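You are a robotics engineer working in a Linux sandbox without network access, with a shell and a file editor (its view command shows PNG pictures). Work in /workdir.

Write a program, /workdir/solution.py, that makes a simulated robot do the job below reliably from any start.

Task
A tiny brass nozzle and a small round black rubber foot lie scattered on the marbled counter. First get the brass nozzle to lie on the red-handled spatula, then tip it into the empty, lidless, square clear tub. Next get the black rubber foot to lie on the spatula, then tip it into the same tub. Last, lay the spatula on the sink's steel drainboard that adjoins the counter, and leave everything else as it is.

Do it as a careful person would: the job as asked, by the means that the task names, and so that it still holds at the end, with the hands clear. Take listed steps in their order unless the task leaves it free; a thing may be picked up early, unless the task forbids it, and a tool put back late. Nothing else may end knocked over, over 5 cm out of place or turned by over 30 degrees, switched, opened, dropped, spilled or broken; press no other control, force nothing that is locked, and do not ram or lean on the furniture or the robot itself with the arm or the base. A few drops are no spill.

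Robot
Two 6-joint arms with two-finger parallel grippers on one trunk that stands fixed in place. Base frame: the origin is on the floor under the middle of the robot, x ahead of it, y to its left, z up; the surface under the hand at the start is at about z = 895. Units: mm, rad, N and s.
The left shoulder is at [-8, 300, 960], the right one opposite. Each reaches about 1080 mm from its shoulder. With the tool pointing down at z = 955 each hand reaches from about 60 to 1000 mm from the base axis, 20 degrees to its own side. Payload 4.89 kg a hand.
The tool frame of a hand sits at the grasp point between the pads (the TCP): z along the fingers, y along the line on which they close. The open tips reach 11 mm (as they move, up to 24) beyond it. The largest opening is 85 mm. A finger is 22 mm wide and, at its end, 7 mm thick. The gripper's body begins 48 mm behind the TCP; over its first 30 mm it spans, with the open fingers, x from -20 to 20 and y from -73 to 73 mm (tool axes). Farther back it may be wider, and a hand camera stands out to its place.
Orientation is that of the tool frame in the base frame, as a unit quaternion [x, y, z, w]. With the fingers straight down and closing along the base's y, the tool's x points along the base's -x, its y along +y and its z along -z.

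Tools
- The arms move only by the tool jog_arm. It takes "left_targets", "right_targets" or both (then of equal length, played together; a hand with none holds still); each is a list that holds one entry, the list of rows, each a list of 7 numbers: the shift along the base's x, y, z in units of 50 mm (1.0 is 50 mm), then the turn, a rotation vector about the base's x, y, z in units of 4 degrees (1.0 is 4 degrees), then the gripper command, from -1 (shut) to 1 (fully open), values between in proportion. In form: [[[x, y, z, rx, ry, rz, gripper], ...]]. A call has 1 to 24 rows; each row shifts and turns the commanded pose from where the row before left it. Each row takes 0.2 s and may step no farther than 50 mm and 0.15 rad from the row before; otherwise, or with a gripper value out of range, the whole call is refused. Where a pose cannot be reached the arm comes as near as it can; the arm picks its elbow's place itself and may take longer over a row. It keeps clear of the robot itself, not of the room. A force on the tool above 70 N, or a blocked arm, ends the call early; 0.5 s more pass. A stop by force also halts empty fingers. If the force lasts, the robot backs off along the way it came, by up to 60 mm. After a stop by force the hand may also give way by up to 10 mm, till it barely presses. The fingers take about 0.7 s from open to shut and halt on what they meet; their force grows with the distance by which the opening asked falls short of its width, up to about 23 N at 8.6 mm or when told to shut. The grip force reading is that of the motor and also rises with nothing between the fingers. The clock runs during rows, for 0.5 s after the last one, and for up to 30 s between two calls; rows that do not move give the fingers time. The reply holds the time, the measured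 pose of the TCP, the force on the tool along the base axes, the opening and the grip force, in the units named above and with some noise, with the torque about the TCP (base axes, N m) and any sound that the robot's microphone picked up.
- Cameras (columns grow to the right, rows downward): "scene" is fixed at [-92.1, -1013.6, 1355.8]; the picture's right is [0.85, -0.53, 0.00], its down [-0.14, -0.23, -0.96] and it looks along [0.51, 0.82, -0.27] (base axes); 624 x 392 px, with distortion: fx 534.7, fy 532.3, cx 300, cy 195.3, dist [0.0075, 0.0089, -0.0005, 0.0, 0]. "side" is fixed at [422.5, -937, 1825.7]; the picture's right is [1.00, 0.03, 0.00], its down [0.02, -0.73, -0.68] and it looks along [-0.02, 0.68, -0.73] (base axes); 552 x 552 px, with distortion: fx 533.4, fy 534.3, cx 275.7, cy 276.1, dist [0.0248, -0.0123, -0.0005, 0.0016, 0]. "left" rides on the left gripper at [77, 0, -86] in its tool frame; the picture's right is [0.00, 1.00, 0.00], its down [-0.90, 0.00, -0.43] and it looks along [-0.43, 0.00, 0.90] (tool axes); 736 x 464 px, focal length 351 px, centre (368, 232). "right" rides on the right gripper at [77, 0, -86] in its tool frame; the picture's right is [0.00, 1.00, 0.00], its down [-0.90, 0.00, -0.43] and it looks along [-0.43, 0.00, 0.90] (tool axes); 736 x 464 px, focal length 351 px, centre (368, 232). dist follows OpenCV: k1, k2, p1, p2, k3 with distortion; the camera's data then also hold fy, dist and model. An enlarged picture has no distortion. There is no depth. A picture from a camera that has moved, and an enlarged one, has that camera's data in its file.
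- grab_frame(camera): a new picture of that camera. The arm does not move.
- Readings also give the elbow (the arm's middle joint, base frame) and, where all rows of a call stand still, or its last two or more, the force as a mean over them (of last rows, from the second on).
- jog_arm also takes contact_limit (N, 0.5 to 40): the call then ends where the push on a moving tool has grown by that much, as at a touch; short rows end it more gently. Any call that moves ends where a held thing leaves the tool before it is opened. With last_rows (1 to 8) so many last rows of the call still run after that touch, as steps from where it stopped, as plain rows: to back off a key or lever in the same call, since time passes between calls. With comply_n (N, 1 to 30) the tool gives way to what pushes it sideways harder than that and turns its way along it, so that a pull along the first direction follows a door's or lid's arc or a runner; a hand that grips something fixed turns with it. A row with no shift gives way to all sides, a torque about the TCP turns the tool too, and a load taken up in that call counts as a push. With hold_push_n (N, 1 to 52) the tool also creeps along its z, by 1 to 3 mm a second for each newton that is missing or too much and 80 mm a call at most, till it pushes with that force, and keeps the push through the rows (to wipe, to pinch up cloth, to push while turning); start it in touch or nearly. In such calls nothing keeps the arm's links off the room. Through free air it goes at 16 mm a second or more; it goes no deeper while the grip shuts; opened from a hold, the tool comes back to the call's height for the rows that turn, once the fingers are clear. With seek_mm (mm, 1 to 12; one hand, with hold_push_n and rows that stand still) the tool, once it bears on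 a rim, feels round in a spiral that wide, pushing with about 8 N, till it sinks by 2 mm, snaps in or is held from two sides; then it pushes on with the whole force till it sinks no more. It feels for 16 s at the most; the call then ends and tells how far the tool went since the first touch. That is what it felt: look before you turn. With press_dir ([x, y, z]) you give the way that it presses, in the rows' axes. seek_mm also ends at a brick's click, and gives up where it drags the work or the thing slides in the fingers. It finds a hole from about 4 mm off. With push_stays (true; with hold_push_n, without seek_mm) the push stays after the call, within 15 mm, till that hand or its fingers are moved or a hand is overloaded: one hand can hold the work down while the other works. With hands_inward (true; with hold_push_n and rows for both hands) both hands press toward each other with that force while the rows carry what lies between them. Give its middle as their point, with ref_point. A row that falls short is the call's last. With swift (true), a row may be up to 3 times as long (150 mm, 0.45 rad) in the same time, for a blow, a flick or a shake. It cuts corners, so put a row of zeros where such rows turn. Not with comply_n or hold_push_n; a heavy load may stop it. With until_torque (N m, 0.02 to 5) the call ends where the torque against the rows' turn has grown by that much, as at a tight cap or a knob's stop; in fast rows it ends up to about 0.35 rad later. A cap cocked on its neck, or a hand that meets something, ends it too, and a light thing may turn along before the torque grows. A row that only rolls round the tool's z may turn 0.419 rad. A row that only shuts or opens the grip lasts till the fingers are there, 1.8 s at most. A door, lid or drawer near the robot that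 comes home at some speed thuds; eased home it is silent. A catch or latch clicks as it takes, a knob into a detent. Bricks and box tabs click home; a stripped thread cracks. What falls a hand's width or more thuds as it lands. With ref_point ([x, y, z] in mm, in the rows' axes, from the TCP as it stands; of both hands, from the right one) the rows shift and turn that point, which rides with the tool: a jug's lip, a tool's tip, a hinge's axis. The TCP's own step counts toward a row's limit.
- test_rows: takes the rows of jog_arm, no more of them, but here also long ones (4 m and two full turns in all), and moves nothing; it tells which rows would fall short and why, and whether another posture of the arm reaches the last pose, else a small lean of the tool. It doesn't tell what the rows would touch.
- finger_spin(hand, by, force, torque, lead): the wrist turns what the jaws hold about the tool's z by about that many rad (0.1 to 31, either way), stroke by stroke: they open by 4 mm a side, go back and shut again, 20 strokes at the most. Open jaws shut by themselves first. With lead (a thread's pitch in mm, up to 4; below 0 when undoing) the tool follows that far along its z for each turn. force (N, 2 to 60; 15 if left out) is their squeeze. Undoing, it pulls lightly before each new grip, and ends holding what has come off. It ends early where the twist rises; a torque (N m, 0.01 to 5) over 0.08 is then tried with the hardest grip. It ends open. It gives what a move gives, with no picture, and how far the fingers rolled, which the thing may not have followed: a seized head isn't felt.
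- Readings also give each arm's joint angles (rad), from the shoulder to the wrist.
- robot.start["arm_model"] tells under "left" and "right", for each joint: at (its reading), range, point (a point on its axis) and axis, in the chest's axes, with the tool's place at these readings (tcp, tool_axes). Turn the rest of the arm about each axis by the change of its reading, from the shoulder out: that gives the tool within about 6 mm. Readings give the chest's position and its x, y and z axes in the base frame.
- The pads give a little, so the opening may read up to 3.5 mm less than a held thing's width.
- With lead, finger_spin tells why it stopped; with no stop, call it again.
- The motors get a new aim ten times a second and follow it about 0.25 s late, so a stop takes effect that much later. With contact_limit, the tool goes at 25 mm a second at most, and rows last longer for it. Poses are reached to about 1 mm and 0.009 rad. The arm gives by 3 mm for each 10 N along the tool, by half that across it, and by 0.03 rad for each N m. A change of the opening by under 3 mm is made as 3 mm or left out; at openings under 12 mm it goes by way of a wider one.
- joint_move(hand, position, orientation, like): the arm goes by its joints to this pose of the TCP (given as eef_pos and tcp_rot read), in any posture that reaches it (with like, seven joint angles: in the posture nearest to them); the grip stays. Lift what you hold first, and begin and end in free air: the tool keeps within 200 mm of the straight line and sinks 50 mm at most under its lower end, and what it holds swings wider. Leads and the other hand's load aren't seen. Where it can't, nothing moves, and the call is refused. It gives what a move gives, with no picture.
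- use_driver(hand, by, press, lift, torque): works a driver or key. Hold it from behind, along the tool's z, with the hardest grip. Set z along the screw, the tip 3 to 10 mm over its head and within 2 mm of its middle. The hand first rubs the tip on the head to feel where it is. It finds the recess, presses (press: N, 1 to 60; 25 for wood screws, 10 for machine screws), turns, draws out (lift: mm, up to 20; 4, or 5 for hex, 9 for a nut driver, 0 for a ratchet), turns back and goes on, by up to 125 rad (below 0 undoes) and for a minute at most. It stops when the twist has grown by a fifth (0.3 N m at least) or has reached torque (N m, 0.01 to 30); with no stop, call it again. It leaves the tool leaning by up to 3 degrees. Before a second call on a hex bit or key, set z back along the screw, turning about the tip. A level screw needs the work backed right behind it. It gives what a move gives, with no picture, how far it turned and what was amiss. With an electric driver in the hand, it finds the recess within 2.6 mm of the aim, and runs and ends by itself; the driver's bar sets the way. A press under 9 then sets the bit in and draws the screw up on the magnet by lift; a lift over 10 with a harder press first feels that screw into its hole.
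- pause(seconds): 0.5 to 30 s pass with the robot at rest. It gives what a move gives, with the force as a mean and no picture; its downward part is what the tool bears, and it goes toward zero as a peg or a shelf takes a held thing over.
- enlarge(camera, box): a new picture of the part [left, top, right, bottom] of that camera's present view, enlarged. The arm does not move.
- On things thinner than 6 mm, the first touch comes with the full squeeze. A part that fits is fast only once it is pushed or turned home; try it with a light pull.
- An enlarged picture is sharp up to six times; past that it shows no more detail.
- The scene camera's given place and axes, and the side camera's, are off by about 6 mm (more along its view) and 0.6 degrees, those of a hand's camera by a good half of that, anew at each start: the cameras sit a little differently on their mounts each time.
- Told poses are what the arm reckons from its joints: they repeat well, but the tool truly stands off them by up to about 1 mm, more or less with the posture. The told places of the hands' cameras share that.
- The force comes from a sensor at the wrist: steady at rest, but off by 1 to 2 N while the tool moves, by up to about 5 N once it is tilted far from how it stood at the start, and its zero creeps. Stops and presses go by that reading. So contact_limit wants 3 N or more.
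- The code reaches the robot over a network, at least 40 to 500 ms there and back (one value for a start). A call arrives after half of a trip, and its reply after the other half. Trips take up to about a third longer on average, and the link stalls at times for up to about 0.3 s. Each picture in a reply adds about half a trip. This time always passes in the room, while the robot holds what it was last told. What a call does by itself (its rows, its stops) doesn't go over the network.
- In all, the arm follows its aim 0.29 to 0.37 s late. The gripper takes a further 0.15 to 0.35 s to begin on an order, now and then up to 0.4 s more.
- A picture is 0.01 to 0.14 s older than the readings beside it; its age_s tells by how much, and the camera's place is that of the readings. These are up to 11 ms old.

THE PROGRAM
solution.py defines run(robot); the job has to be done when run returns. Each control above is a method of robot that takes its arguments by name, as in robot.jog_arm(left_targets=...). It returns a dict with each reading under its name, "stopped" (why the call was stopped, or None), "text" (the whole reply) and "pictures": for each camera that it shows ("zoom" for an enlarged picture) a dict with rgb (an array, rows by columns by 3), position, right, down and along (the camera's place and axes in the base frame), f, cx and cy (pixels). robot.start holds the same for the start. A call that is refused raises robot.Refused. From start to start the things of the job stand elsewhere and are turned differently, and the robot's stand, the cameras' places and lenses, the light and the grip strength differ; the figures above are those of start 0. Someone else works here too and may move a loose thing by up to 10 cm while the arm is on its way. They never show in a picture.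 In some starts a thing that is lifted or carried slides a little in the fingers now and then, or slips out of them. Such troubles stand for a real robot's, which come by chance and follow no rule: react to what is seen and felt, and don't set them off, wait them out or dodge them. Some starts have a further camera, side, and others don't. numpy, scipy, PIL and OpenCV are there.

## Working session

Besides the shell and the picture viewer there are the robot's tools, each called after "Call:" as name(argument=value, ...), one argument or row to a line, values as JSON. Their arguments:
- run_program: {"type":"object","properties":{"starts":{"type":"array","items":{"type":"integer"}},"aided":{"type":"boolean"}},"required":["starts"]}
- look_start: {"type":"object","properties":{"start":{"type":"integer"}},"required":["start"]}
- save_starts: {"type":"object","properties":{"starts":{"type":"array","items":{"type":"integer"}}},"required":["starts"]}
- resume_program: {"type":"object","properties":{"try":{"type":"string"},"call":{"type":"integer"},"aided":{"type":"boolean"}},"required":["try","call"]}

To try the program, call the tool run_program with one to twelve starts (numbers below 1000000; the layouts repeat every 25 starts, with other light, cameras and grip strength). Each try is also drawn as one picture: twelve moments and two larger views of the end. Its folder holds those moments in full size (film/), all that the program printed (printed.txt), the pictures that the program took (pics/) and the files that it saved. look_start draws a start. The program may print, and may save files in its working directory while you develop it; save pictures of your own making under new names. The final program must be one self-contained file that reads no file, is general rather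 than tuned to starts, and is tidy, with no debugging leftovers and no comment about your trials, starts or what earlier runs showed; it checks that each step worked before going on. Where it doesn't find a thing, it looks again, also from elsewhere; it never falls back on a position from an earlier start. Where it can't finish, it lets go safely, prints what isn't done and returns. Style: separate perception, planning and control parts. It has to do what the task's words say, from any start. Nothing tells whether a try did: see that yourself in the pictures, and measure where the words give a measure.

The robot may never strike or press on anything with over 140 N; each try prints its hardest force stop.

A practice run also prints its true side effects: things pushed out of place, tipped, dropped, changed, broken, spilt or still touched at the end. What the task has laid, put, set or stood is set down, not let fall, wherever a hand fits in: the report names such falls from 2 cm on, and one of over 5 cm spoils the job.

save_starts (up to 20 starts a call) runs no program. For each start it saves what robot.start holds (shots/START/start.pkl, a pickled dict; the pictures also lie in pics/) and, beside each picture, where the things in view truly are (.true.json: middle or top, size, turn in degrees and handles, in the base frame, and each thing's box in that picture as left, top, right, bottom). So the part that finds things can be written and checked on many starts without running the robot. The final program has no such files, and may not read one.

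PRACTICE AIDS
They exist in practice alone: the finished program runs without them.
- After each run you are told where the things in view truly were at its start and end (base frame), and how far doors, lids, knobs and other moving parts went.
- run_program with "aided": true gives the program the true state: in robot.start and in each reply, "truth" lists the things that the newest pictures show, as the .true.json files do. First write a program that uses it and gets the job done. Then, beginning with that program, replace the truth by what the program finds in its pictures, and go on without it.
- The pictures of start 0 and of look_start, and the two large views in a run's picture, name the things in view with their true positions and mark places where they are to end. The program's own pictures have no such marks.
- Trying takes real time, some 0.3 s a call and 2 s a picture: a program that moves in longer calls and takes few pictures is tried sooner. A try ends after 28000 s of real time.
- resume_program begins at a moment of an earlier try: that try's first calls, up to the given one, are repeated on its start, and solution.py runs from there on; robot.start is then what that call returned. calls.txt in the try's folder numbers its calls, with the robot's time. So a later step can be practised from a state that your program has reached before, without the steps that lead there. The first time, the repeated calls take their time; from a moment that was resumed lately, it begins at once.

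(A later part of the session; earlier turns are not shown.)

```bash
cd /workdir && cat src/p5_control.py src/p6_job.py
```

```text
# =============================================================================
# Control
# =============================================================================

ROWS_PER_CALL, ROW_SHIFT, ROW_TURN = 24, 50.0, np.radians(4.0)
FREE_PACE, CARRY_PACE, TIP_PACE = (45.0, 0.14), (24.0, 0.1), (12.0, 0.05)
TOUCH_FORCE, TIP_FORCE = 3.0, 10.0
EMPTY_WIDTH = 4.0


class Link:
    """The robot, and the newest readings of both arms."""

    def __init__(self, robot):
        self.robot = robot
        self.limbs = {side: Limb(side) for side in ("right", "left")}
        self._note(robot.start)

    def call(self, tool, **arguments):
        try:
            reply = getattr(self.robot, tool)(**arguments)
        except self.robot.Refused as refusal:
            raise Setback(f"{tool} was refused: {refusal}") from refusal
        if "right_eef_pos" in reply:
            self._note(reply)
        return reply

    def _note(self, reply):
        for side, limb in self.limbs.items():
            axes = Rotation.from_quat(reply[f"{side}_tcp_rot"]).as_matrix()
            limb.pose = Pose(reply[f"{side}_eef_pos"], axes)
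            limb.opening = reply[f"{side}_gripper_width"]


class Hand:
    """Moves one arm, works its fingers and takes its pictures."""

    def __init__(self, link, side):
        self.link, self.limb = link, link.limbs[side]
        self.asked_opening = FULLY_OPEN

    def look(self, mount, box=None):
        side = self.limb.side
        if box is None:
            picture = self.link.call("grab_frame", camera=side)["pictures"][side]
        else:
            picture = self.link.call("enlarge", camera=side, box=box)["pictures"]["zoom"]
        return View(picture, side, self.limb.pose.axes, mount)

    def _play(self, poses, **limits):
        """Pass through the poses, one a row; tells why that was stopped, if it was."""
        limb = self.limb
        places = np.vstack([limb.pose.place, poses.place])
        axes = np.concatenate([limb.pose.axes[None], poses.axes])
        turns = Rotation.from_matrix(axes[1:] @ np.swapaxes(axes[:-1], 1, 2)).as_rotvec()
        grip = np.full(len(turns), 2 * self.asked_opening / FULLY_OPEN - 1)
        rows = np.c_[np.diff(places, axis=0) / ROW_SHIFT, turns / ROW_TURN, grip].tolist()
        for first in range(0, len(rows), ROWS_PER_CALL):
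            targets = {f"{limb.side}_targets": [rows[first:first + ROWS_PER_CALL]]}
            stopped = self.link.call("jog_arm", **targets, **limits)["stopped"]
            if "left the tool" in (stopped or "") or (limb.held and limb.opening < EMPTY_WIDTH):
                raise Setback("something slipped out of the fingers")
            if stopped:
                return stopped
        return None

    def follow(self, corners):
        """Go straight from each of these states to the next."""
        poses = hand_pose(spaced(corners, *(CARRY_PACE if self.limb.held else FREE_PACE)))
        stopped = self._play(poses[1:] if len(poses.place) > 1 else poses)
        if stopped:
            self.limb.knocks += (Posture(self.limb.side, self.limb.pose).centres,)
            raise Setback(stopped)
        if np.linalg.norm(self.limb.pose.place - poses.place[-1]) > 8.0:
            raise Setback(f"the {self.limb.side} hand fell short of its goal")

    def go(self, pose):
        self.follow([self.limb.state(self.limb.pose), self.limb.state(pose)])

    def sweep(self, states):
        """Pass gently through these close states without halting, and stop at any knock."""
        dense = spaced([self.limb.state(self.limb.pose), *states], *TIP_PACE)
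        moving = np.abs(np.diff(dense, axis=0)).max(axis=1) > 0
        stopped = self._play(hand_pose(dense[1:][moving]), contact_limit=TIP_FORCE)
        if stopped:
            raise Setback(stopped)

    def open_to(self, opening):
        self.asked_opening = opening
        self._play(self.limb.pose[None])

    def touch(self, pose, way, early, late):
        """Go along `way` until something is felt, at most `late` beyond the pose.

        The last `early` mm before the pose are crept.  Tells how far short of
        the pose the touch came, or None if there was none.
        """
        ahead = (pose.place - self.limb.pose.place) @ way
        distances = np.r_[np.arange(ahead, early, -3.0), np.arange(min(early, ahead), -late, -1.0)]
        if not self._play(pose.shifted(-distances[:, None] * way), contact_limit=TOUCH_FORCE):
            return None
        return (pose.place - self.limb.pose.place) @ way

    def pinch(self, thing, pose, grasp):
        """Feel for the ground beside the thing, which lies at `pose`, and take it."""
        self.asked_opening = thing.opening
        short = self.touch(grasp, grasp.axes[:, 2], early=5.0, late=5.0)
        if short is None:
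            short = -4.0
        elif short > 5.5:
            raise Setback(f"the fingers met something above the {thing.name}")
        grasp, pose = grasp.backed(short), pose.raised(short)
        growth = fingertip_reach(0) - fingertip_reach(thing.opening)
        self.go(grasp.backed(6.0))
        for height, narrowest, widest in thing.pinches:
            self.go(grasp.backed(height + growth))
            self.open_to(0.0)
            if narrowest < self.limb.opening < widest:
                self.limb.held, self.limb.hold = thing, pose.inverse() @ self.limb.pose
                return
            self.open_to(thing.opening)
        raise Setback(f"the fingers missed the {thing.name}")

    def set_down(self, pose, early=7.0, late=14.0):
        """Lower the held thing till it bears, and let go; tells where it was left."""
        if self.touch(pose, -UP, early, late) is None:
            raise Setback(f"nothing was felt under the {self.limb.held.name}")
        left_at = self.limb.pose @ self.limb.hold.inverse()
        self.release()
        return left_at

    def release(self):
        """Open the fingers, draw them back, and open them fully."""
        opening = self.limb.held.opening if self.limb.held else max(self.limb.opening, 40.0)
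        self.limb.held = self.limb.hold = None
        self.open_to(min(opening, FULLY_OPEN))
        self.go(self.limb.pose.backed(LOW_HOVER))
        self.open_to(FULLY_OPEN)


# =============================================================================
# The job
# =============================================================================

def post(x, y, height, heading, pitch):
    """A pose high over the counter; the angles are in degrees."""
    return pitched([x, y, NOMINAL_COUNTER_Z + height], np.radians(heading), np.radians(pitch))


RIGHT_POSTS = [post(420, -540, 335, 0, 5), post(380, -300, 335, 0, 5), post(360, -60, 335, 0, 5),
               post(470, 110, 305, 90, 10), post(600, -10, 305, 0, 0), post(640, -290, 305, 0, 0),
               post(610, -590, 305, 0, 0), post(520, -520, 305, -90, 25),
               post(550, -210, 305, -90, 25)]
MORE_POSTS = [post(480, -400, 260, -40, 10), post(560, -330, 260, 50, 10),
              post(420, -150, 260, 40, 15), post(560, -60, 260, -50, 10),
              post(450, 200, 260, 45, 0)]
LEFT_POSTS = [post(480, -40, 305, -70, -15), post(450, 330, 335, 0, 5)]
LEFT_REST = post(380, 520, 405, 0, 0)

MOST_STEPS, MOST_SETBACKS_IN_A_ROW = 30, 8


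class Job:
    """Does the task step by step, and before each step looks at how things stand."""

    def __init__(self, robot):
        self.link = Link(robot)
        self.right, self.left = Hand(self.link, "right"), Hand(self.link, "left")
        self.world = self.planner = None
        self.spatula_laid = False

    def survey(self):
        """Look the counter over from above, and from more places if that is not enough."""
        unknown, pictures = np.zeros(6), self.link.robot.start["pictures"]
        views = [View(pictures[side], side, limb.pose.axes, unknown)
                 for side, limb in self.link.limbs.items()]

        def visit(hand, posts):
            for pose in posts:
                hand.go(pose)
                views.append(hand.look(unknown))

        visit(self.right, RIGHT_POSTS[:1])
        visit(self.left, LEFT_POSTS)
        self.left.go(LEFT_REST)
        visit(self.right, RIGHT_POSTS[1:])
        try:
            self.world = World(views)
        except Setback:
            visit(self.right, MORE_POSTS)
            self.world = World(views)
        self.planner = Planner(self.world, self.right.limb, self.left.limb)

    def travel(self, hand, goal):
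        hand.follow(self.planner.route(hand.limb, goal))

    def look(self):
        view = self.right.look(self.world.mounts["right"])
        self.world.watch_tub(view)
        return view

    def search(self, thing):
        """Look for a lost thing from one post after another, the nearest first."""
        here, views = self.right.limb.pose.place, []
        for posts in (RIGHT_POSTS, MORE_POSTS):
            for pose in sorted(posts, key=lambda pose: level_distance(pose.place, here)):
                if self.planner.clearance(self.right.limb, pose) >= 0:
                    self.travel(self.right, pose)
                    views.append(self.look())
                    found = self.world.search(thing, views) if len(views) > 1 else None
                    if found is not None:
                        return found
        raise Setback(f"the {thing.name} is nowhere to be seen")

    def seek(self, thing):
        """Where the thing lies now, from a close look."""
        poses = self.world.poses
        for _ in range(4):
            if poses[thing] is None:
                poses[thing] = self.search(thing)
            expected = poses[thing]
            self.travel(self.right, self.planner.vantage(thing))
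            poses[thing] = self.world.sight(thing, self.look())
            if is_near(expected, poses[thing], 60.0, 0.5):
                return poses[thing]
        raise Setback(f"the {thing.name} can't be made out")

    def pick(self, thing, level_only=False):
        """Take the thing, if a last look from just above shows it still in its place."""
        poses, grasp = self.world.poses, self.planner.grasp(thing, level_only)
        self.travel(self.right, grasp.backed(LOW_HOVER))
        seen = self.world.sight(thing, self.look())
        if not is_near(poses[thing], seen, 8.0, 0.1):
            raise Setback(f"the {thing.name} is not where it was")
        self.right.pinch(thing, seen, seen @ poses[thing].inverse() @ grasp)
        poses[thing] = None

    def has_slid(self):
        """Whether the spatula has turned in the fingers since it was last looked at."""
        limb = self.right.limb
        if limb.held is not SPATULA:
            return False
        slope = handle_slope(self.right.look(self.world.mounts["right"]), limb.pose)
        return slope is not None and limb.note_slope(slope)

    def put(self, choose_spot, **tolerances):
        """Carry the held thing to the spot that the planner chooses, and set it down."""
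        thing = self.right.limb.held
        for _ in range(3):
            spot = choose_spot()
            self.travel(self.right, spot.raised(CARRY_GAP))
            if not self.has_slid():
                break
        self.world.expect(thing, self.right.set_down(spot, **tolerances))

    def check_tub(self, tipping):
        """Make sure with the left camera that the tub is under the blade."""
        right, mount = self.right.limb, self.world.mounts["left"]
        for pose in self.planner.watch_posts(tipping)[:10:3]:
            self.travel(self.left, pose)
            view = self.left.look(mount, zoom_box(self.left.limb.pose, self.world.tub))
            view.hide(*right.balls(right.pose))
            if self.world.watch_tub(view):
                return
        raise Setback("the tub can't be made out")

    def tip(self, part):
        """Carry the loaded spatula over the tub, tip it, and lay it down again."""
        self.pick(SPATULA, level_only=True)
        self.world.poses[part] = None
        for _ in range(5):
            tub, tipping = self.world.tub, self.planner.tipping()
            self.travel(self.right, hand_pose(tipping[0]))
            if not self.has_slid():
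                self.check_tub(tipping)
                if self.world.tub is tub:
                    break
                self.travel(self.left, LEFT_REST)
        else:
            raise Setback("the blade can't be brought over the tub")
        self.right.sweep(tipping[1:])
        self.link.call("pause", seconds=1.0)
        self.world.expect(part, tub)
        self.right.follow(tipping[::-1][::3] + tipping[:1])
        self.travel(self.left, LEFT_REST)
        self.has_slid()
        self.put(self.planner.free_spot)

    def advance(self, part):
        """Take the next step in getting the part into the tub; true once it is seen there."""
        if self.world.in_tub(self.seek(part).place):
            return True
        spatula = self.seek(SPATULA)
        handy = self.planner.handiness(spatula) >= MARGIN and not self.world.is_propped(spatula)
        if handy and self.world.on_blade(self.world.poses[part].place, margin=11.0):
            self.tip(part)
        elif not handy or self.planner.crowded(part):
            self.pick(SPATULA)
            self.put(self.planner.free_spot)
        else:
            self.pick(part)
            self.put(self.planner.blade_spot)
        return False

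    def put_spatula_away(self):
        """Take the next step in laying the spatula on the drainboard; true once it is seen there."""
        outline = self.seek(SPATULA).to_base(SPATULA.balls[:, :3])
        if self.spatula_laid and self.world.drainboard.inside(outline).min() > 0:
            return True
        self.spatula_laid = False
        self.pick(SPATULA)
        self.put(self.planner.drainboard_spot, early=12.0, late=20.0)
        self.spatula_laid = True
        return False

    def recover(self):
        """Get both hands empty and open, and the spatula lying flat."""
        right, world = self.right.limb, self.world
        if right.held and right.opening < EMPTY_WIDTH:
            if right.held is not SPATULA:
                world.expect(right.held, right.pose @ right.hold.inverse())
            right.held = right.hold = None
        if level_distance(self.left.limb.pose.place, LEFT_REST.place) > 20:
            self.travel(self.left, LEFT_REST)
        if right.held:
            self.put(self.planner.free_spot)
        elif self.right.asked_opening < FULLY_OPEN:
            self.right.release()
        if world.poses[SPATULA] is None or world.is_propped(world.poses[SPATULA]):
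            world.poses[SPATULA] = None
            if world.is_propped(self.seek(SPATULA)):
                self.pick(SPATULA)
                self.put(self.planner.free_spot)

    def persist(self, step, *arguments):
        """Repeat the step until it tells that its work is done."""
        setbacks = 0
        for _ in range(MOST_STEPS):
            try:
                if setbacks:
                    self.recover()
                if step(*arguments):
                    return
                setbacks = 0
            except Setback as setback:
                setbacks += 1
                if setbacks == MOST_SETBACKS_IN_A_ROW:
                    raise
                print(f"Looking again: {setback}.")
        raise Setback("too many attempts")

    def give_up(self):
        """Set down what is held, straight below if no better place can be reached."""
        limb = self.right.limb
        try:
            if self.planner:
                self.recover()
        except Setback:
            if limb.held:
                self.right.set_down(limb.pose, early=0.0, late=250.0)


def run(robot):
    job = Job(robot)
    steps = [("look the counter over", job.survey),
             ("tip the brass nozzle into the tub", lambda: job.persist(job.advance, NOZZLE)),
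             ("tip the rubber foot into the tub", lambda: job.persist(job.advance, FOOT)),
             ("lay the spatula on the drainboard", lambda: job.persist(job.put_spatula_away))]
    for index, (_, step) in enumerate(steps):
        try:
            step()
        except Setback as setback:
            print(f"Not done ({setback}): " + "; ".join(name for name, _ in steps[index:]) + ".")
            job.give_up()
            return
    print("Both parts are in the tub and the spatula lies on the drainboard.")
```

```bash
cd /workdir && cat src/dev_tail.py src/dev_drop.py; cat tmp/att_draft.py; cat t_plan.py; ls; ls tmp | head -80
```

```text
# ---- development logging only ----
_plain_run = run
def run(robot):
    import pickle, time, traceback
    np.set_printoptions(suppress=True, precision=1, linewidth=250)
    log = open('log.txt', 'w'); last = {}; n = [0]; views = []; clock = [0.0]
    short = {'spray jet': 'N', 'rubber foot': 'F', 'rubber spatula': 'S', 'small clear tub': 'T'}
    def truth(r):
        out = []
        for t in r.get('truth') or []:
            k = short.get(t['name'])
            if k:
                v = np.r_[t['centre'], t['yaw'], t.get('tilt', 0)]
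                if k not in last or np.abs(v - last[k]).max() > 0.9:
                    out.append(f"{k}{v.round().astype(int)}"); last[k] = v
        return ' '.join(out)
    print('start', truth(robot.start), file=log)
    call = Link.call
    def logged(self, tool, **a):
        r = call(self, tool, **a); n[0] += 1
        side = 'left' if 'left_targets' in a or a.get('camera') == 'left' else 'right'
        l = self.limbs[side]; s = l.state(l.pose); clock[0] = r.get('clock', clock[0])
        rows = len((a.get(side + '_targets') or [[]])[0])
        print(f"  #{n[0]} {clock[0]:.1f} {tool[:4]} {side[0]}{rows} {s[:3]} {np.degrees(s[3:]).round().astype(int)} w{l.opening} F{r.get(side + '_ft_force', '')} M{r.get(side + '_wrist_torque', '')} {(r.get('stopped') or '')[:150]} | {truth(r)} {'SOUND ' + str([x for x in r['text'].splitlines() if 'sound' in x.lower() or 'heard' in x.lower()]) if 'sound' in r['text'].lower() or 'heard' in r['text'].lower() else ''}", file=log, flush=True)
        return r
    Link.call = logged
    look = Hand.look
    def looked(self, mount, box=None):
        v = look(self, mount, box)
        p = {k: x for k, x in v.picture.items() if k != 'rgb'}
        p.update(png=cv2.imencode('.png', v.picture['rgb'])[1], hand=v.side, tcp=(self.limb.pose.place, v.tool_axes), name=n[0], mount=mount, truth=dict(last), other=(self.link.limbs['right'].pose.place, self.link.limbs['right'].pose.axes))
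        views.append(p); return v
    Hand.look = looked
    def fmt(x):
        if isinstance(x, Pose): return f"{x.place} {np.degrees(x.heading):.1f}"
        if isinstance(x, Thing): return x.name
        if callable(x): return x.__name__
        return '' if isinstance(x, (View, list)) else str(x)
    def trace(cls, name):
        f = getattr(cls, name)
        def g(self, *a, **k):
            if cls is Job: print(name, *map(fmt, a), file=log)
            try: r = f(self, *a, **k)
            except Setback as e:
                print(f' {name} SETBACK', e, file=log); raise
            if cls is not Job: print(f' {name}', *[fmt(x) for x in a if isinstance(x, (Thing, float))], '->', fmt(r), fmt(self.tub) if name == 'watch_tub' and r else '', file=log)
            return r
        setattr(cls, name, g)
    for name in ('seek', 'search', 'pick', 'put', 'tip', 'check_tub', 'recover'): trace(Job, name)
    for name in ('sight', 'search', 'watch_tub'): trace(World, name)
    trace(Hand, 'touch'); trace(Limb, 'note_slope')
    try: _plain_run(robot)
    except Exception:
        print(traceback.format_exc()[-300:] if "looked" not in traceback.format_exc()[-20:] else ""); traceback.print_exc(file=log)
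    pickle.dump({'views': views, 'start_truth': robot.start.get('truth') or []}, open('survey.pkl', 'wb'))

# ---- development only: let go of the spatula at a chosen moment ----
_logged_run = run
def run(robot):
    import os
    rng = np.random.default_rng(int(abs(sum(robot.start['right_eef_pos'])) * 10) + DROP_SEED)
    kind = DROP_KINDS[int(rng.integers(len(DROP_KINDS)))]
    print('DROP', kind)
    state = {'done': False, 'job': None, 'phase': ''}
    init, play = Job.__init__, Hand._play
    def new_init(self, robot): init(self, robot); state['job'] = self
    Job.__init__ = new_init
    def phase(cls, name):
        f = getattr(cls, name)
        def g(self, *a, **k):
            state['phase'] = name
            return f(self, *a, **k)
        setattr(cls, name, g)
    phase(Hand, 'sweep'); phase(Planner, 'tipping'); phase(Planner, 'drainboard_spot'); phase(Planner, 'free_spot')
    if kind == 'rim': Job.advance = lambda self, part: True
    def dropping(self, poses, **limits):
        limb = self.limb
        if not state['done'] and limb.held is SPATULA:
            w = state['job'].world; n = len(poses.place); k = None
            com = (poses @ limb.hold.inverse()).to_base([[60., 0, 0]])[:, 0]
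            if kind == 'approach' and state['phase'] == 'tipping': k = max(n - int(rng.integers(0, 5)), 1)
            if kind == 'mid' and state['phase'] == 'sweep': k = int(rng.integers(3, n))
            if kind == 'rim' and state['phase'] == 'drainboard_spot':
                k = int(np.abs(com[:, 1] - w.counter.left - rng.uniform(-10, 100)).argmin()) + 1
            if k:
                state['done'] = True
                play(self, poses[:k], **limits)
                self.asked_opening = 40.0; play(self, limb.pose[None])
                play(self, limb.pose.backed(25.0)[None])
                self.asked_opening = 0.0
                try: play(self, limb.pose[None])
                finally:
                    if DROP_LOOK:
                        job = state['job']; job.recover(); here = limb.pose.place
                        for pose in sorted(RIGHT_POSTS + MORE_POSTS, key=lambda p: level_distance(p.place, here))[:7]:
                            if job.planner.clearance(limb, pose) >= 0:
                                self.go(limb.pose.raised(max(1200 - limb.pose.place[2], 0))); job.travel(self, pose); job.look()
                        raise KeyError('looked')
        return play(self, poses, **limits)
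    Hand._play = dropping
    _logged_run(robot)
SHAPES={'N':(9.0,6.0,5.2,22.0),'F':(14.0,2.8,7.6,14.0)}
def stance(shape,kind):
    R,t,r,L=shape
    if kind=='stem': return Pose(np.zeros(3),np.eye(3))
    if kind=='flange': return Pose(L*UP,turned([0,np.pi,0]))
    tilt=np.arctan2(L-t,R-r)
    return Pose([0,0,r*np.sin(tilt)],turned([0,-tilt,0]))
def silhouette(view,shape,pose,corner,size,S=1):
    R,t,r,L=shape; ring=unit(np.linspace(0,2*np.pi,16,endpoint=False))*0.96
    m=np.zeros(size,np.uint8)
    for rad,zs in ((r,(0,L-t)),(R,(L-t,L))):
        px=(view.project(pose.to_base(np.concatenate([rad*ring+z*UP for z in zs])))-corner+0.5)*S-0.5
        cv2.fillConvexPoly(m,cv2.convexHull((px*16).round().astype(np.int32)),1,shift=4)
    return m>0
def evidence(k,view,place,S=3):
    c=view.project(place); h=int(26/view.pixel_size(place)); corner=c.round()-h
    def crop(im): return cv2.resize(cv2.getRectSubPix(im.astype(np.float32),(2*h+1,)*2,tuple(map(float,c.round()))),None,fx=S,fy=S,interpolation=cv2.INTER_LINEAR)
    if k=='N':
        logs=colours(view); e=crop(logs[...,1]-logs[...,2]); m=e>0.4*np.percentile(e,96)
    else:
        e=crop(np.log(view.rgb.max(axis=2)+6)); lo,hi=np.percentile(e,[5,70]); m=e<lo+0.35*(hi-lo)
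    m=ndimage.binary_fill_holes(morph(m,cv2.MORPH_OPEN,1.5*S/view.pixel_size(place)))
    if not m.any(): return None,corner
    return largest_blob(m,''),corner
def fit(k,view,ground,m,corner,shape=None,S=3,hs=np.radians(np.arange(0,360,10))):
    shape=shape or SHAPES[k]; res=[]
    mid=lambda m: view.on_plane((np.argwhere(m).mean(0)[::-1]+0.5)/S-0.5+corner,ground+8)
    c=mid(m)
    for kind,h in [('stem',0.),('flange',0.)]+[('side',h) for h in hs]:
        P=Pose.level(at_height(c,ground),h)@stance(shape,kind)
        P=P.shifted(at_height(c-P.to_base(shape[3]/2*UP),0))
        P=P.shifted(c-mid(silhouette(view,shape,P,corner,m.shape,S)))
        s=silhouette(view,shape,P,corner,m.shape,S)
        res.append(((s&m).sum()/(s|m).sum(),kind,h,P,s))
    return res
import pickle,glob,json,copy,time,sys
import numpy as np
np.set_printoptions(suppress=True,precision=0,linewidth=200)
from lib import *
import dbg
W=pickle.load(open('tmp/worlds.pkl','rb'))
def layout(s):
    T={}
    for f in glob.glob(f'shots/{s}/pics/*.true.json'):
        for x in json.load(open(f))['things']: T[x['name']]=x
    w=copy.copy(W[round((T['clean side drainboard']['centre'][1]-442)/50) if 'centre' in T['clean side drainboard'] else round((list(T['clean side drainboard'].values())[1][1]-442)/50)])
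    z=w.counter.z; P=lambda n:Pose.level(at_height(T[n]['centre'],z),np.radians(T[n]['yaw']))
    w.tub=P('small clear tub'); w.poses={NOZZLE:P('spray jet'),FOOT:P('rubber foot'),SPATULA:P('rubber spatula')@Pose([-38.5,0,0],np.eye(3))}
    return w
def walk(w,verbose=False):
    R=Limb('right',RIGHT_POSTS[-1]); L=Limb('left',LEFT_REST); pl=Planner(w,R,L); log=[]
    def st(p): s=R.state(p); return np.r_[s[:3],np.degrees(s[3:])]
    def travel(limb,goal):
        c=pl.route(limb,goal); limb.pose=goal
        if verbose: print('     route',limb.side,[np.r_[x[:3],np.degrees(x[3:])] for x in c[1:]])
        return c
    def pick(t,lv=False):
        g=pl.grasp(t,lv); travel(R,g.backed(LOW_HOVER)); R.pose=g; R.held=t; R.hold=w.poses[t].inverse()@g.backed(t.pinches[0][0]); w.poses[t]=None; R.opening=16
        s=st(g)
        if np.abs(s[4:]).max()>1: log.append(f'lean({t.name[:8]} {s[4:]})')
    def put(h):
        travel(R,h.raised(CARRY_GAP)); p=h@R.hold.inverse(); w.poses[R.held]=Pose.level(p.place,p.heading); R.held=None; R.opening=85; R.pose=h.backed(LOW_HOVER); return p
    for part in (NOZZLE,FOOT):
        travel(R,pl.vantage(part)); travel(R,pl.vantage(SPATULA))
        if pl.handiness(w.poses[SPATULA])<MARGIN:
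            pick(SPATULA); p=put(pl.free_spot()); log.append(f'stage{p.place[:2]}{np.degrees(p.heading):.0f}')
            assert pl.handiness(w.poses[SPATULA])>=MARGIN
        pick(part); put(pl.blade_spot()); travel(R,pl.vantage(part)); travel(R,pl.vantage(SPATULA))
        pick(SPATULA,True); w.poses[part]=None
        tp=pl.tipping(); travel(R,hand_pose(tp[0])); posts=pl.watch_posts(tp); travel(L,posts[0])
        tip=(hand_pose(np.array(tp))@R.hold.inverse()).to_base(LOAD_POINT[None])[:,0]
        log.append(f'tip h{np.degrees(tp[0][3]):.0f} end{np.degrees(tp[-1][4:])} z{tip[[1,5,8,-1],2]-w.counter.z} L{posts[0].place}')
        w.poses[part]=Pose.level(w.tub.place,0.0); travel(L,LEFT_REST); p=put(pl.free_spot()); travel(R,pl.vantage(part))
    travel(R,pl.vantage(SPATULA)); pick(SPATULA); p=put(pl.drainboard_spot()); log.append(f'board{p.to_base([38.5,0,0])[:2]}{np.degrees(p.heading):.0f}'); travel(R,pl.vantage(SPATULA))
    return log
if __name__=='__main__':
  for s in map(int,sys.argv[1:]) if len(sys.argv)>1 else range(25):
    t0=time.time()
    try: print(s,*walk(layout(s),len(sys.argv)==2),round(time.time()-t0,1))
    except Setback as e:
        import traceback; print(s,'FAIL',e,[l.line for l in traceback.extract_tb(e.__traceback__)][1][:80])
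build.sh
dbg.py
dev.py
drop.sh
ed.py
exp_common.py
geo.py
lg.sh
lib.py
mont.py
pics
runs
sc.py
shots
slips.py
solution.py
src
start0
summ.py
t_att.py
t_att2.py
t_att3.py
t_blade.py
t_blade2.py
t_body.py
t_cal.py
t_carry.py
t_counter.py
t_elbow.py
t_find.py
t_foot.py
t_foot2.py
t_kind.py
t_noz_data.py
t_part_data.py
t_plan.py
t_rim.py
t_rim2.py
t_slope.py
t_slope2.py
t_space.py
t_steel.py
t_tri.py
t_watch.py
t_world.py
tmp
a.png
att_draft.py
b.png
blades.pkl
c.png
d.png
foot.npy
good_v1.py
noz.pkl
parts.pkl
plan_0.txt
plan_12.txt
plan_18.txt
plan_6.txt
src_before_prop
tri_draft.py
worlds.pkl
```

```bash
cd /workdir && cat t_blade2.py | head -60; cat ed.py; cat lg.sh; cat dev.py; cat t_att3.py
```

```text
import pickle,numpy as np
from lib import *
np.set_printoptions(precision=2,suppress=True,linewidth=200)
D=pickle.load(open('tmp/blades.pkl','rb'))
def old(shade,shown,white):
    detail=np.abs(blur(shade,1.0)-ndimage.median_filter(shade,11))[shown]
    return -np.log(np.percentile(detail,60)/0.008+0.1)-4*max(white-np.median(shade[shown])-0.25,0)
def new(q,size):
    def f(shade,shown,white):
        detail=np.abs(blur(shade,1.0)-ndimage.median_filter(shade,11))
        keep=shown&~morph(shade<np.percentile(shade[shown],70)-0.45,cv2.MORPH_DILATE,size)
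        if keep.sum()<100: keep=shown
        return -np.log(np.percentile(detail[keep],q)/0.008+0.1)-4*max(white-np.median(shade[keep])-0.25,0)
    return f
for name,f in (('old',old),('60/3',new(60,3)),('60/4',new(60,4)),('75/4',new(75,4))):
    sc=[f(*d[1:4]) for d in D]; print(name)
    for kind in ('blade','loaded','butt'):
        for board in (False,True):
            x=[s for s,d in zip(sc,D) if d[0]==kind and d[7]==board]
            if x: print('  ',kind,board,len(x),np.percentile(x,[0,1,5,25,50,75,95,99,100]))
    pairs={}
    for s,d in zip(sc,D): pairs.setdefault(d[5:7],{})[d[0]]=s
    for kind in ('blade','loaded'):
        print('   diff',kind,np.sort([p[kind]-p['butt'] for p in pairs.values() if kind in p and 'butt' in p])[:10])
def edit(p, *pairs):
    s=open(p).read()
    for a,b in pairs:
        assert s.count(a)==1,(p,a,s.count(a))
        s=s.replace(a,b)
    open(p,'w').write(s)
#!/bin/bash
# lg.sh run pattern before after
grep -n -B$3 -A$4 -m1 "$2" runs/$1/log.txt | grep -v "watch_tub -> False\|grab" | sed 's/ F\[[^]]*\] M\[[^]]*\]//; s/stopped in row \([0-9]*\) (right hand): \(.\{22\}\)[^|]*/STOP \1 \2/; s/^[0-9]*[-:]//' | cut -c1-150
import pickle, glob, numpy as np, cv2
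from mont import mont
np.set_printoptions(suppress=True,precision=1,linewidth=200)
def load(path):
    d=pickle.load(open(path,'rb'))
    for v in d['views']: v['rgb']=cv2.imdecode(v.pop('png'),cv2.IMREAD_COLOR)
    d['T']={t['name']:t for t in d['start_truth']}
    d['V']={v['name']:v for v in d['views']}
    return d
def surveys(pat='runs/005_*'): 
    return sorted(glob.glob(pat+'/survey.pkl'),key=lambda p:int(p.split('start')[1].split('/')[0]))
import pickle,sys
from dev import *
from lib import *
exec(open('tmp/att_draft.py').read())
D=pickle.load(open('tmp/parts.pkl','rb')); np.set_printoptions(precision=2); seen=set(); ims=[]; lab=[]
for k,v,mount,t,path,intub in D:
    if k!='F' or t[4]<50 or path in seen: continue
    seen.add(path); V=View(v,'right',v['tcp'][1],mount); m,corner=evidence(k,V,t[:3])
    r=fit(k,V,899.,m,corner); st=max(r[:2],key=lambda x:x[0]); sd=max(r[2:],key=lambda x:x[0])
    h=m.shape[0]//3; im=cv2.resize(cv2.getRectSubPix(v['rgb'],(h,h),tuple(map(float,corner+h//2))),m.shape,interpolation=cv2.INTER_CUBIC)
    im=(255*(im/255.)**0.6).astype(np.uint8)
    s=max(st,sd,key=lambda x:x[0])[4]; im[m&~morph(m,cv2.MORPH_ERODE,1)]=(0,255,0); im[s&~morph(s,cv2.MORPH_ERODE,1)]=(255,0,0)
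    ims.append(cv2.resize(im,(220,220))); lab.append(f"{path[5:16]} z{t[2]:.0f} t{t[4]:.0f} {st[0]:.2f} {sd[0]:.2f}")
mont(ims,'tmp/a.png',7,labels=lab)
```

```bash
cd /workdir && python3 t_blade2.py 2>&1 | tail -22; cat t_blade.py
```

```text
   blade True 31 [0.69 0.7  0.74 0.92 1.07 1.27 1.48 1.51 1.52]
   loaded False 182 [-0.73 -0.56 -0.34 -0.09  0.09  0.28  0.58  0.66  0.85]
   butt False 417 [-6.38 -4.85 -1.83 -1.17 -0.94 -0.81 -0.54 -0.14  0.01]
   butt True 10 [-0.22 -0.21 -0.19  0.01  0.15  0.17  0.37  0.42  0.43]
   diff blade [0.59 0.69 0.72 0.76 0.84 0.85 0.93 0.97 1.01 1.03]
   diff loaded [0.46 0.47 0.68 0.71 0.73 0.74 0.75 0.76 0.79 0.81]
60/4
   blade False 566 [-0.82  0.39  0.58  0.78  0.94  1.26  1.5   1.56  1.6 ]
   blade True 31 [0.69 0.71 0.74 0.92 1.07 1.27 1.48 1.51 1.52]
   loaded False 182 [-0.59 -0.43 -0.22  0.06  0.25  0.41  0.74  0.83  0.87]
   butt False 417 [-6.38 -4.77 -1.82 -1.1  -0.88 -0.7  -0.51 -0.13  0.05]
   butt True 10 [-0.15 -0.15 -0.13  0.01  0.16  0.18  0.37  0.42  0.43]
   diff blade [0.61 0.69 0.72 0.77 0.84 0.84 0.89 0.91 0.94 1.03]
   diff loaded [0.54 0.6  0.75 0.81 0.84 0.85 0.86 0.87 0.87 0.89]
75/4
   blade False 566 [-1.4   0.09  0.25  0.52  0.68  1.02  1.3   1.37  1.43]
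   blade True 31 [0.45 0.46 0.49 0.69 0.8  1.04 1.25 1.32 1.34]
   loaded False 182 [-1.01 -0.73 -0.58 -0.3  -0.12  0.04  0.42  0.53  0.57]
   butt False 417 [-6.74 -5.08 -2.14 -1.63 -1.46 -1.2  -0.95 -0.47 -0.31]
   butt True 10 [-0.5  -0.49 -0.47 -0.26 -0.15 -0.1   0.05  0.11  0.12]
   diff blade [0.71 0.75 0.81 0.81 0.86 0.91 0.95 1.01 1.14 1.31]
   diff loaded [0.46 0.59 0.76 0.77 0.8  0.81 0.85 0.89 0.9  0.92]
import sys,pickle
from dev import *
from lib import *
# collect blade / false-end patches from recorded views with a flat, resting spatula
out=[]
for path in surveys('runs/012_*')+surveys('runs/009_*')+surveys('runs/015_*'):
    d=load(path); vs=[v for v in d['views'] if v['hand']=='right']
    mount=vs[-1]['mount']
    for v in vs:
        t=v['truth']
        if 'S' not in t or t['S'][4]>1 or t['S'][2]>901: continue
        view=View(v,'right',v['tcp'][1],mount)
        S=Pose.level(at_height(t['S'],t['S'][2]-4),np.radians(t['S'][3]))@Pose([-38.5,0,0],np.eye(3))
        if not shows_handle(view,S): continue
        loaded=any(abs(S.to_own(t[k][:3])[0]-124)<40 and abs(S.to_own(t[k][:3])[1])<26 and t[k][2]<925 for k in 'NF' if k in t)
        white=np.log(np.percentile(view.grey[view.clear > 0][::7], 70) + 6.0)
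        for kind,P in (('loaded' if loaded else 'blade',S),('butt',Pose.level(S.place,S.heading+np.pi))):
            along, across = np.meshgrid(np.arange(92, 152, 2.0), np.arange(-20, 21, 2.0))
            face = P.to_base(np.stack([along, across, np.full_like(along, BLADE_HEIGHT)], axis=-1))
            shown=view.shows(face)
            if shown.mean()<0.6: continue
            px=np.moveaxis(view.project(face), -1, 0)[::-1]
            shade=np.log(ndimage.map_coordinates(view.grey,px,order=1)+6)
            out.append((kind,shade,shown,white,view.pixel_size(face[10,15]),path,v['name'],S.place[2]<885))
pickle.dump(out,open('tmp/blades.pkl','wb')); print(len(out))
```

```bash
cd /workdir && cat t_att.py t_part_data.py; cat t_att2.py | head -30
```

```text
import pickle,sys
from dev import *
from lib import *
exec(open('tmp/att_draft.py').read())
D=pickle.load(open('tmp/parts.pkl','rb')); rng=np.random.default_rng(0); ims=[]
for k in 'NF':
  for top in (False,True):
    items=[o for o in D if o[0]==k and (o[3][4]>50)==top]
    items=[items[i] for i in rng.permutation(len(items))[:(40 if top else 70)]]; rows=[]
    for _,v,mount,t,path,intub in items:
        V=View(v,'right',v['tcp'][1],mount); ground=899. if intub else (903. if t[2]-(903 if top and k=='N' else 906 if top or k=='N' else 902)>5 else 895.)
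        m,corner=evidence(k,V,t[:3])
        if m is None: continue
        r=fit(k,V,ground,m,corner); st=max(r[:2],key=lambda x:x[0]); sd=max(r[2:],key=lambda x:x[0])
        opp=max(x[0] for x in r[2:] if abs(wrap(x[2]-sd[2]))>0.8)
        rows.append((st[0],sd[0],opp,V.pixel_size(t[:3]),t[4],intub))
        if len(rows)<=12:
            h=m.shape[0]//3; im=cv2.resize(cv2.getRectSubPix(v['rgb'],(h,h),tuple(map(float,corner+h//2))),m.shape,interpolation=cv2.INTER_CUBIC)
            s=max(st,sd,key=lambda x:x[0])[4]; im[m&~morph(m,cv2.MORPH_ERODE,1)]=(0,255,0); im[s&~morph(s,cv2.MORPH_ERODE,1)]=(255,0,0)
            ims.append(cv2.resize(im,(160,160),interpolation=cv2.INTER_AREA))
    rows=np.array(rows); np.set_printoptions(precision=2)
    print(k,top,len(rows),'stand',np.percentile(rows[:,0],[0,10,50,100]),'side',np.percentile(rows[:,1],[0,10,50,100]),'side-stand',np.sort(rows[:,1]-rows[:,0])[[0,1,2,3,-4,-3,-2,-1]],'opp',np.percentile(rows[:,1]-rows[:,2],[0,10,50]))
mont(ims,'tmp/a.png',12)
import pickle
from dev import *
from lib import *
out=[]
for path in sum([surveys(f'runs/{r}_*') for r in ('008','009','012','014','015')],[]):
    d=load(path); vs=[v for v in d['views'] if v['hand']=='right']; mount=vs[-1].get('mount')
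    if mount is None: continue
    for v in vs[9:]:
      for k,H in (('N',11),('F',7)):
        t=v['truth']
        if k not in t or t[k][2]>916: continue
        intub=level_distance(t['T'][:3],t[k][:3])<85
        if v['tcp'][0][2]>(1150 if intub else 1100) or (intub and t[k][4]<50): continue
        V=View(v,'right',v['tcp'][1],mount)
        if V.shows(t[k][None,:3]+[[0,0,0],[15,0,0],[-15,0,0],[0,15,0],[0,-15,0]]).all() and level_distance(v['tcp'][0],t[k][:3])<(150 if intub else 45):
            out.append((k,v,mount,t[k],path,intub))
pickle.dump(out,open('tmp/parts.pkl','wb'))
import collections; print(collections.Counter((o[0],o[3][4]>50,o[5]) for o in out))
import pickle,sys
from dev import *
from lib import *
exec(open('tmp/att_draft.py').read())
D=pickle.load(open('tmp/parts.pkl','rb')); np.set_printoptions(precision=2)
for k,shapes in (('F',[(14,t,r,14) for t in (2.5,3.5,4.5) for r in (6.5,7.5,8.5)]),('N',[(9,t,r,22) for t in (5,6,7) for r in (4.5,5,5.5)])):
    items=[]
    for _,v,mount,t,path,intub in [o for o in D if o[0]==k and 50<o[3][4]<150][::(2 if k=='F' else 8)]:
        V=View(v,'right',v['tcp'][1],mount); m,c=evidence(k,V,t[:3])
        if m is not None: items.append((V,m,c,899. if intub else 895.))
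    for sh in shapes:
        sc=[max(x[0] for x in fit(k,V,g,m,c,sh)[2:]) for V,m,c,g in items]
        print(k,sh,round(180-np.degrees(np.arctan2(sh[3]-sh[1],sh[0]-sh[2]))),np.percentile(sc,[25,50,75,90]))
```

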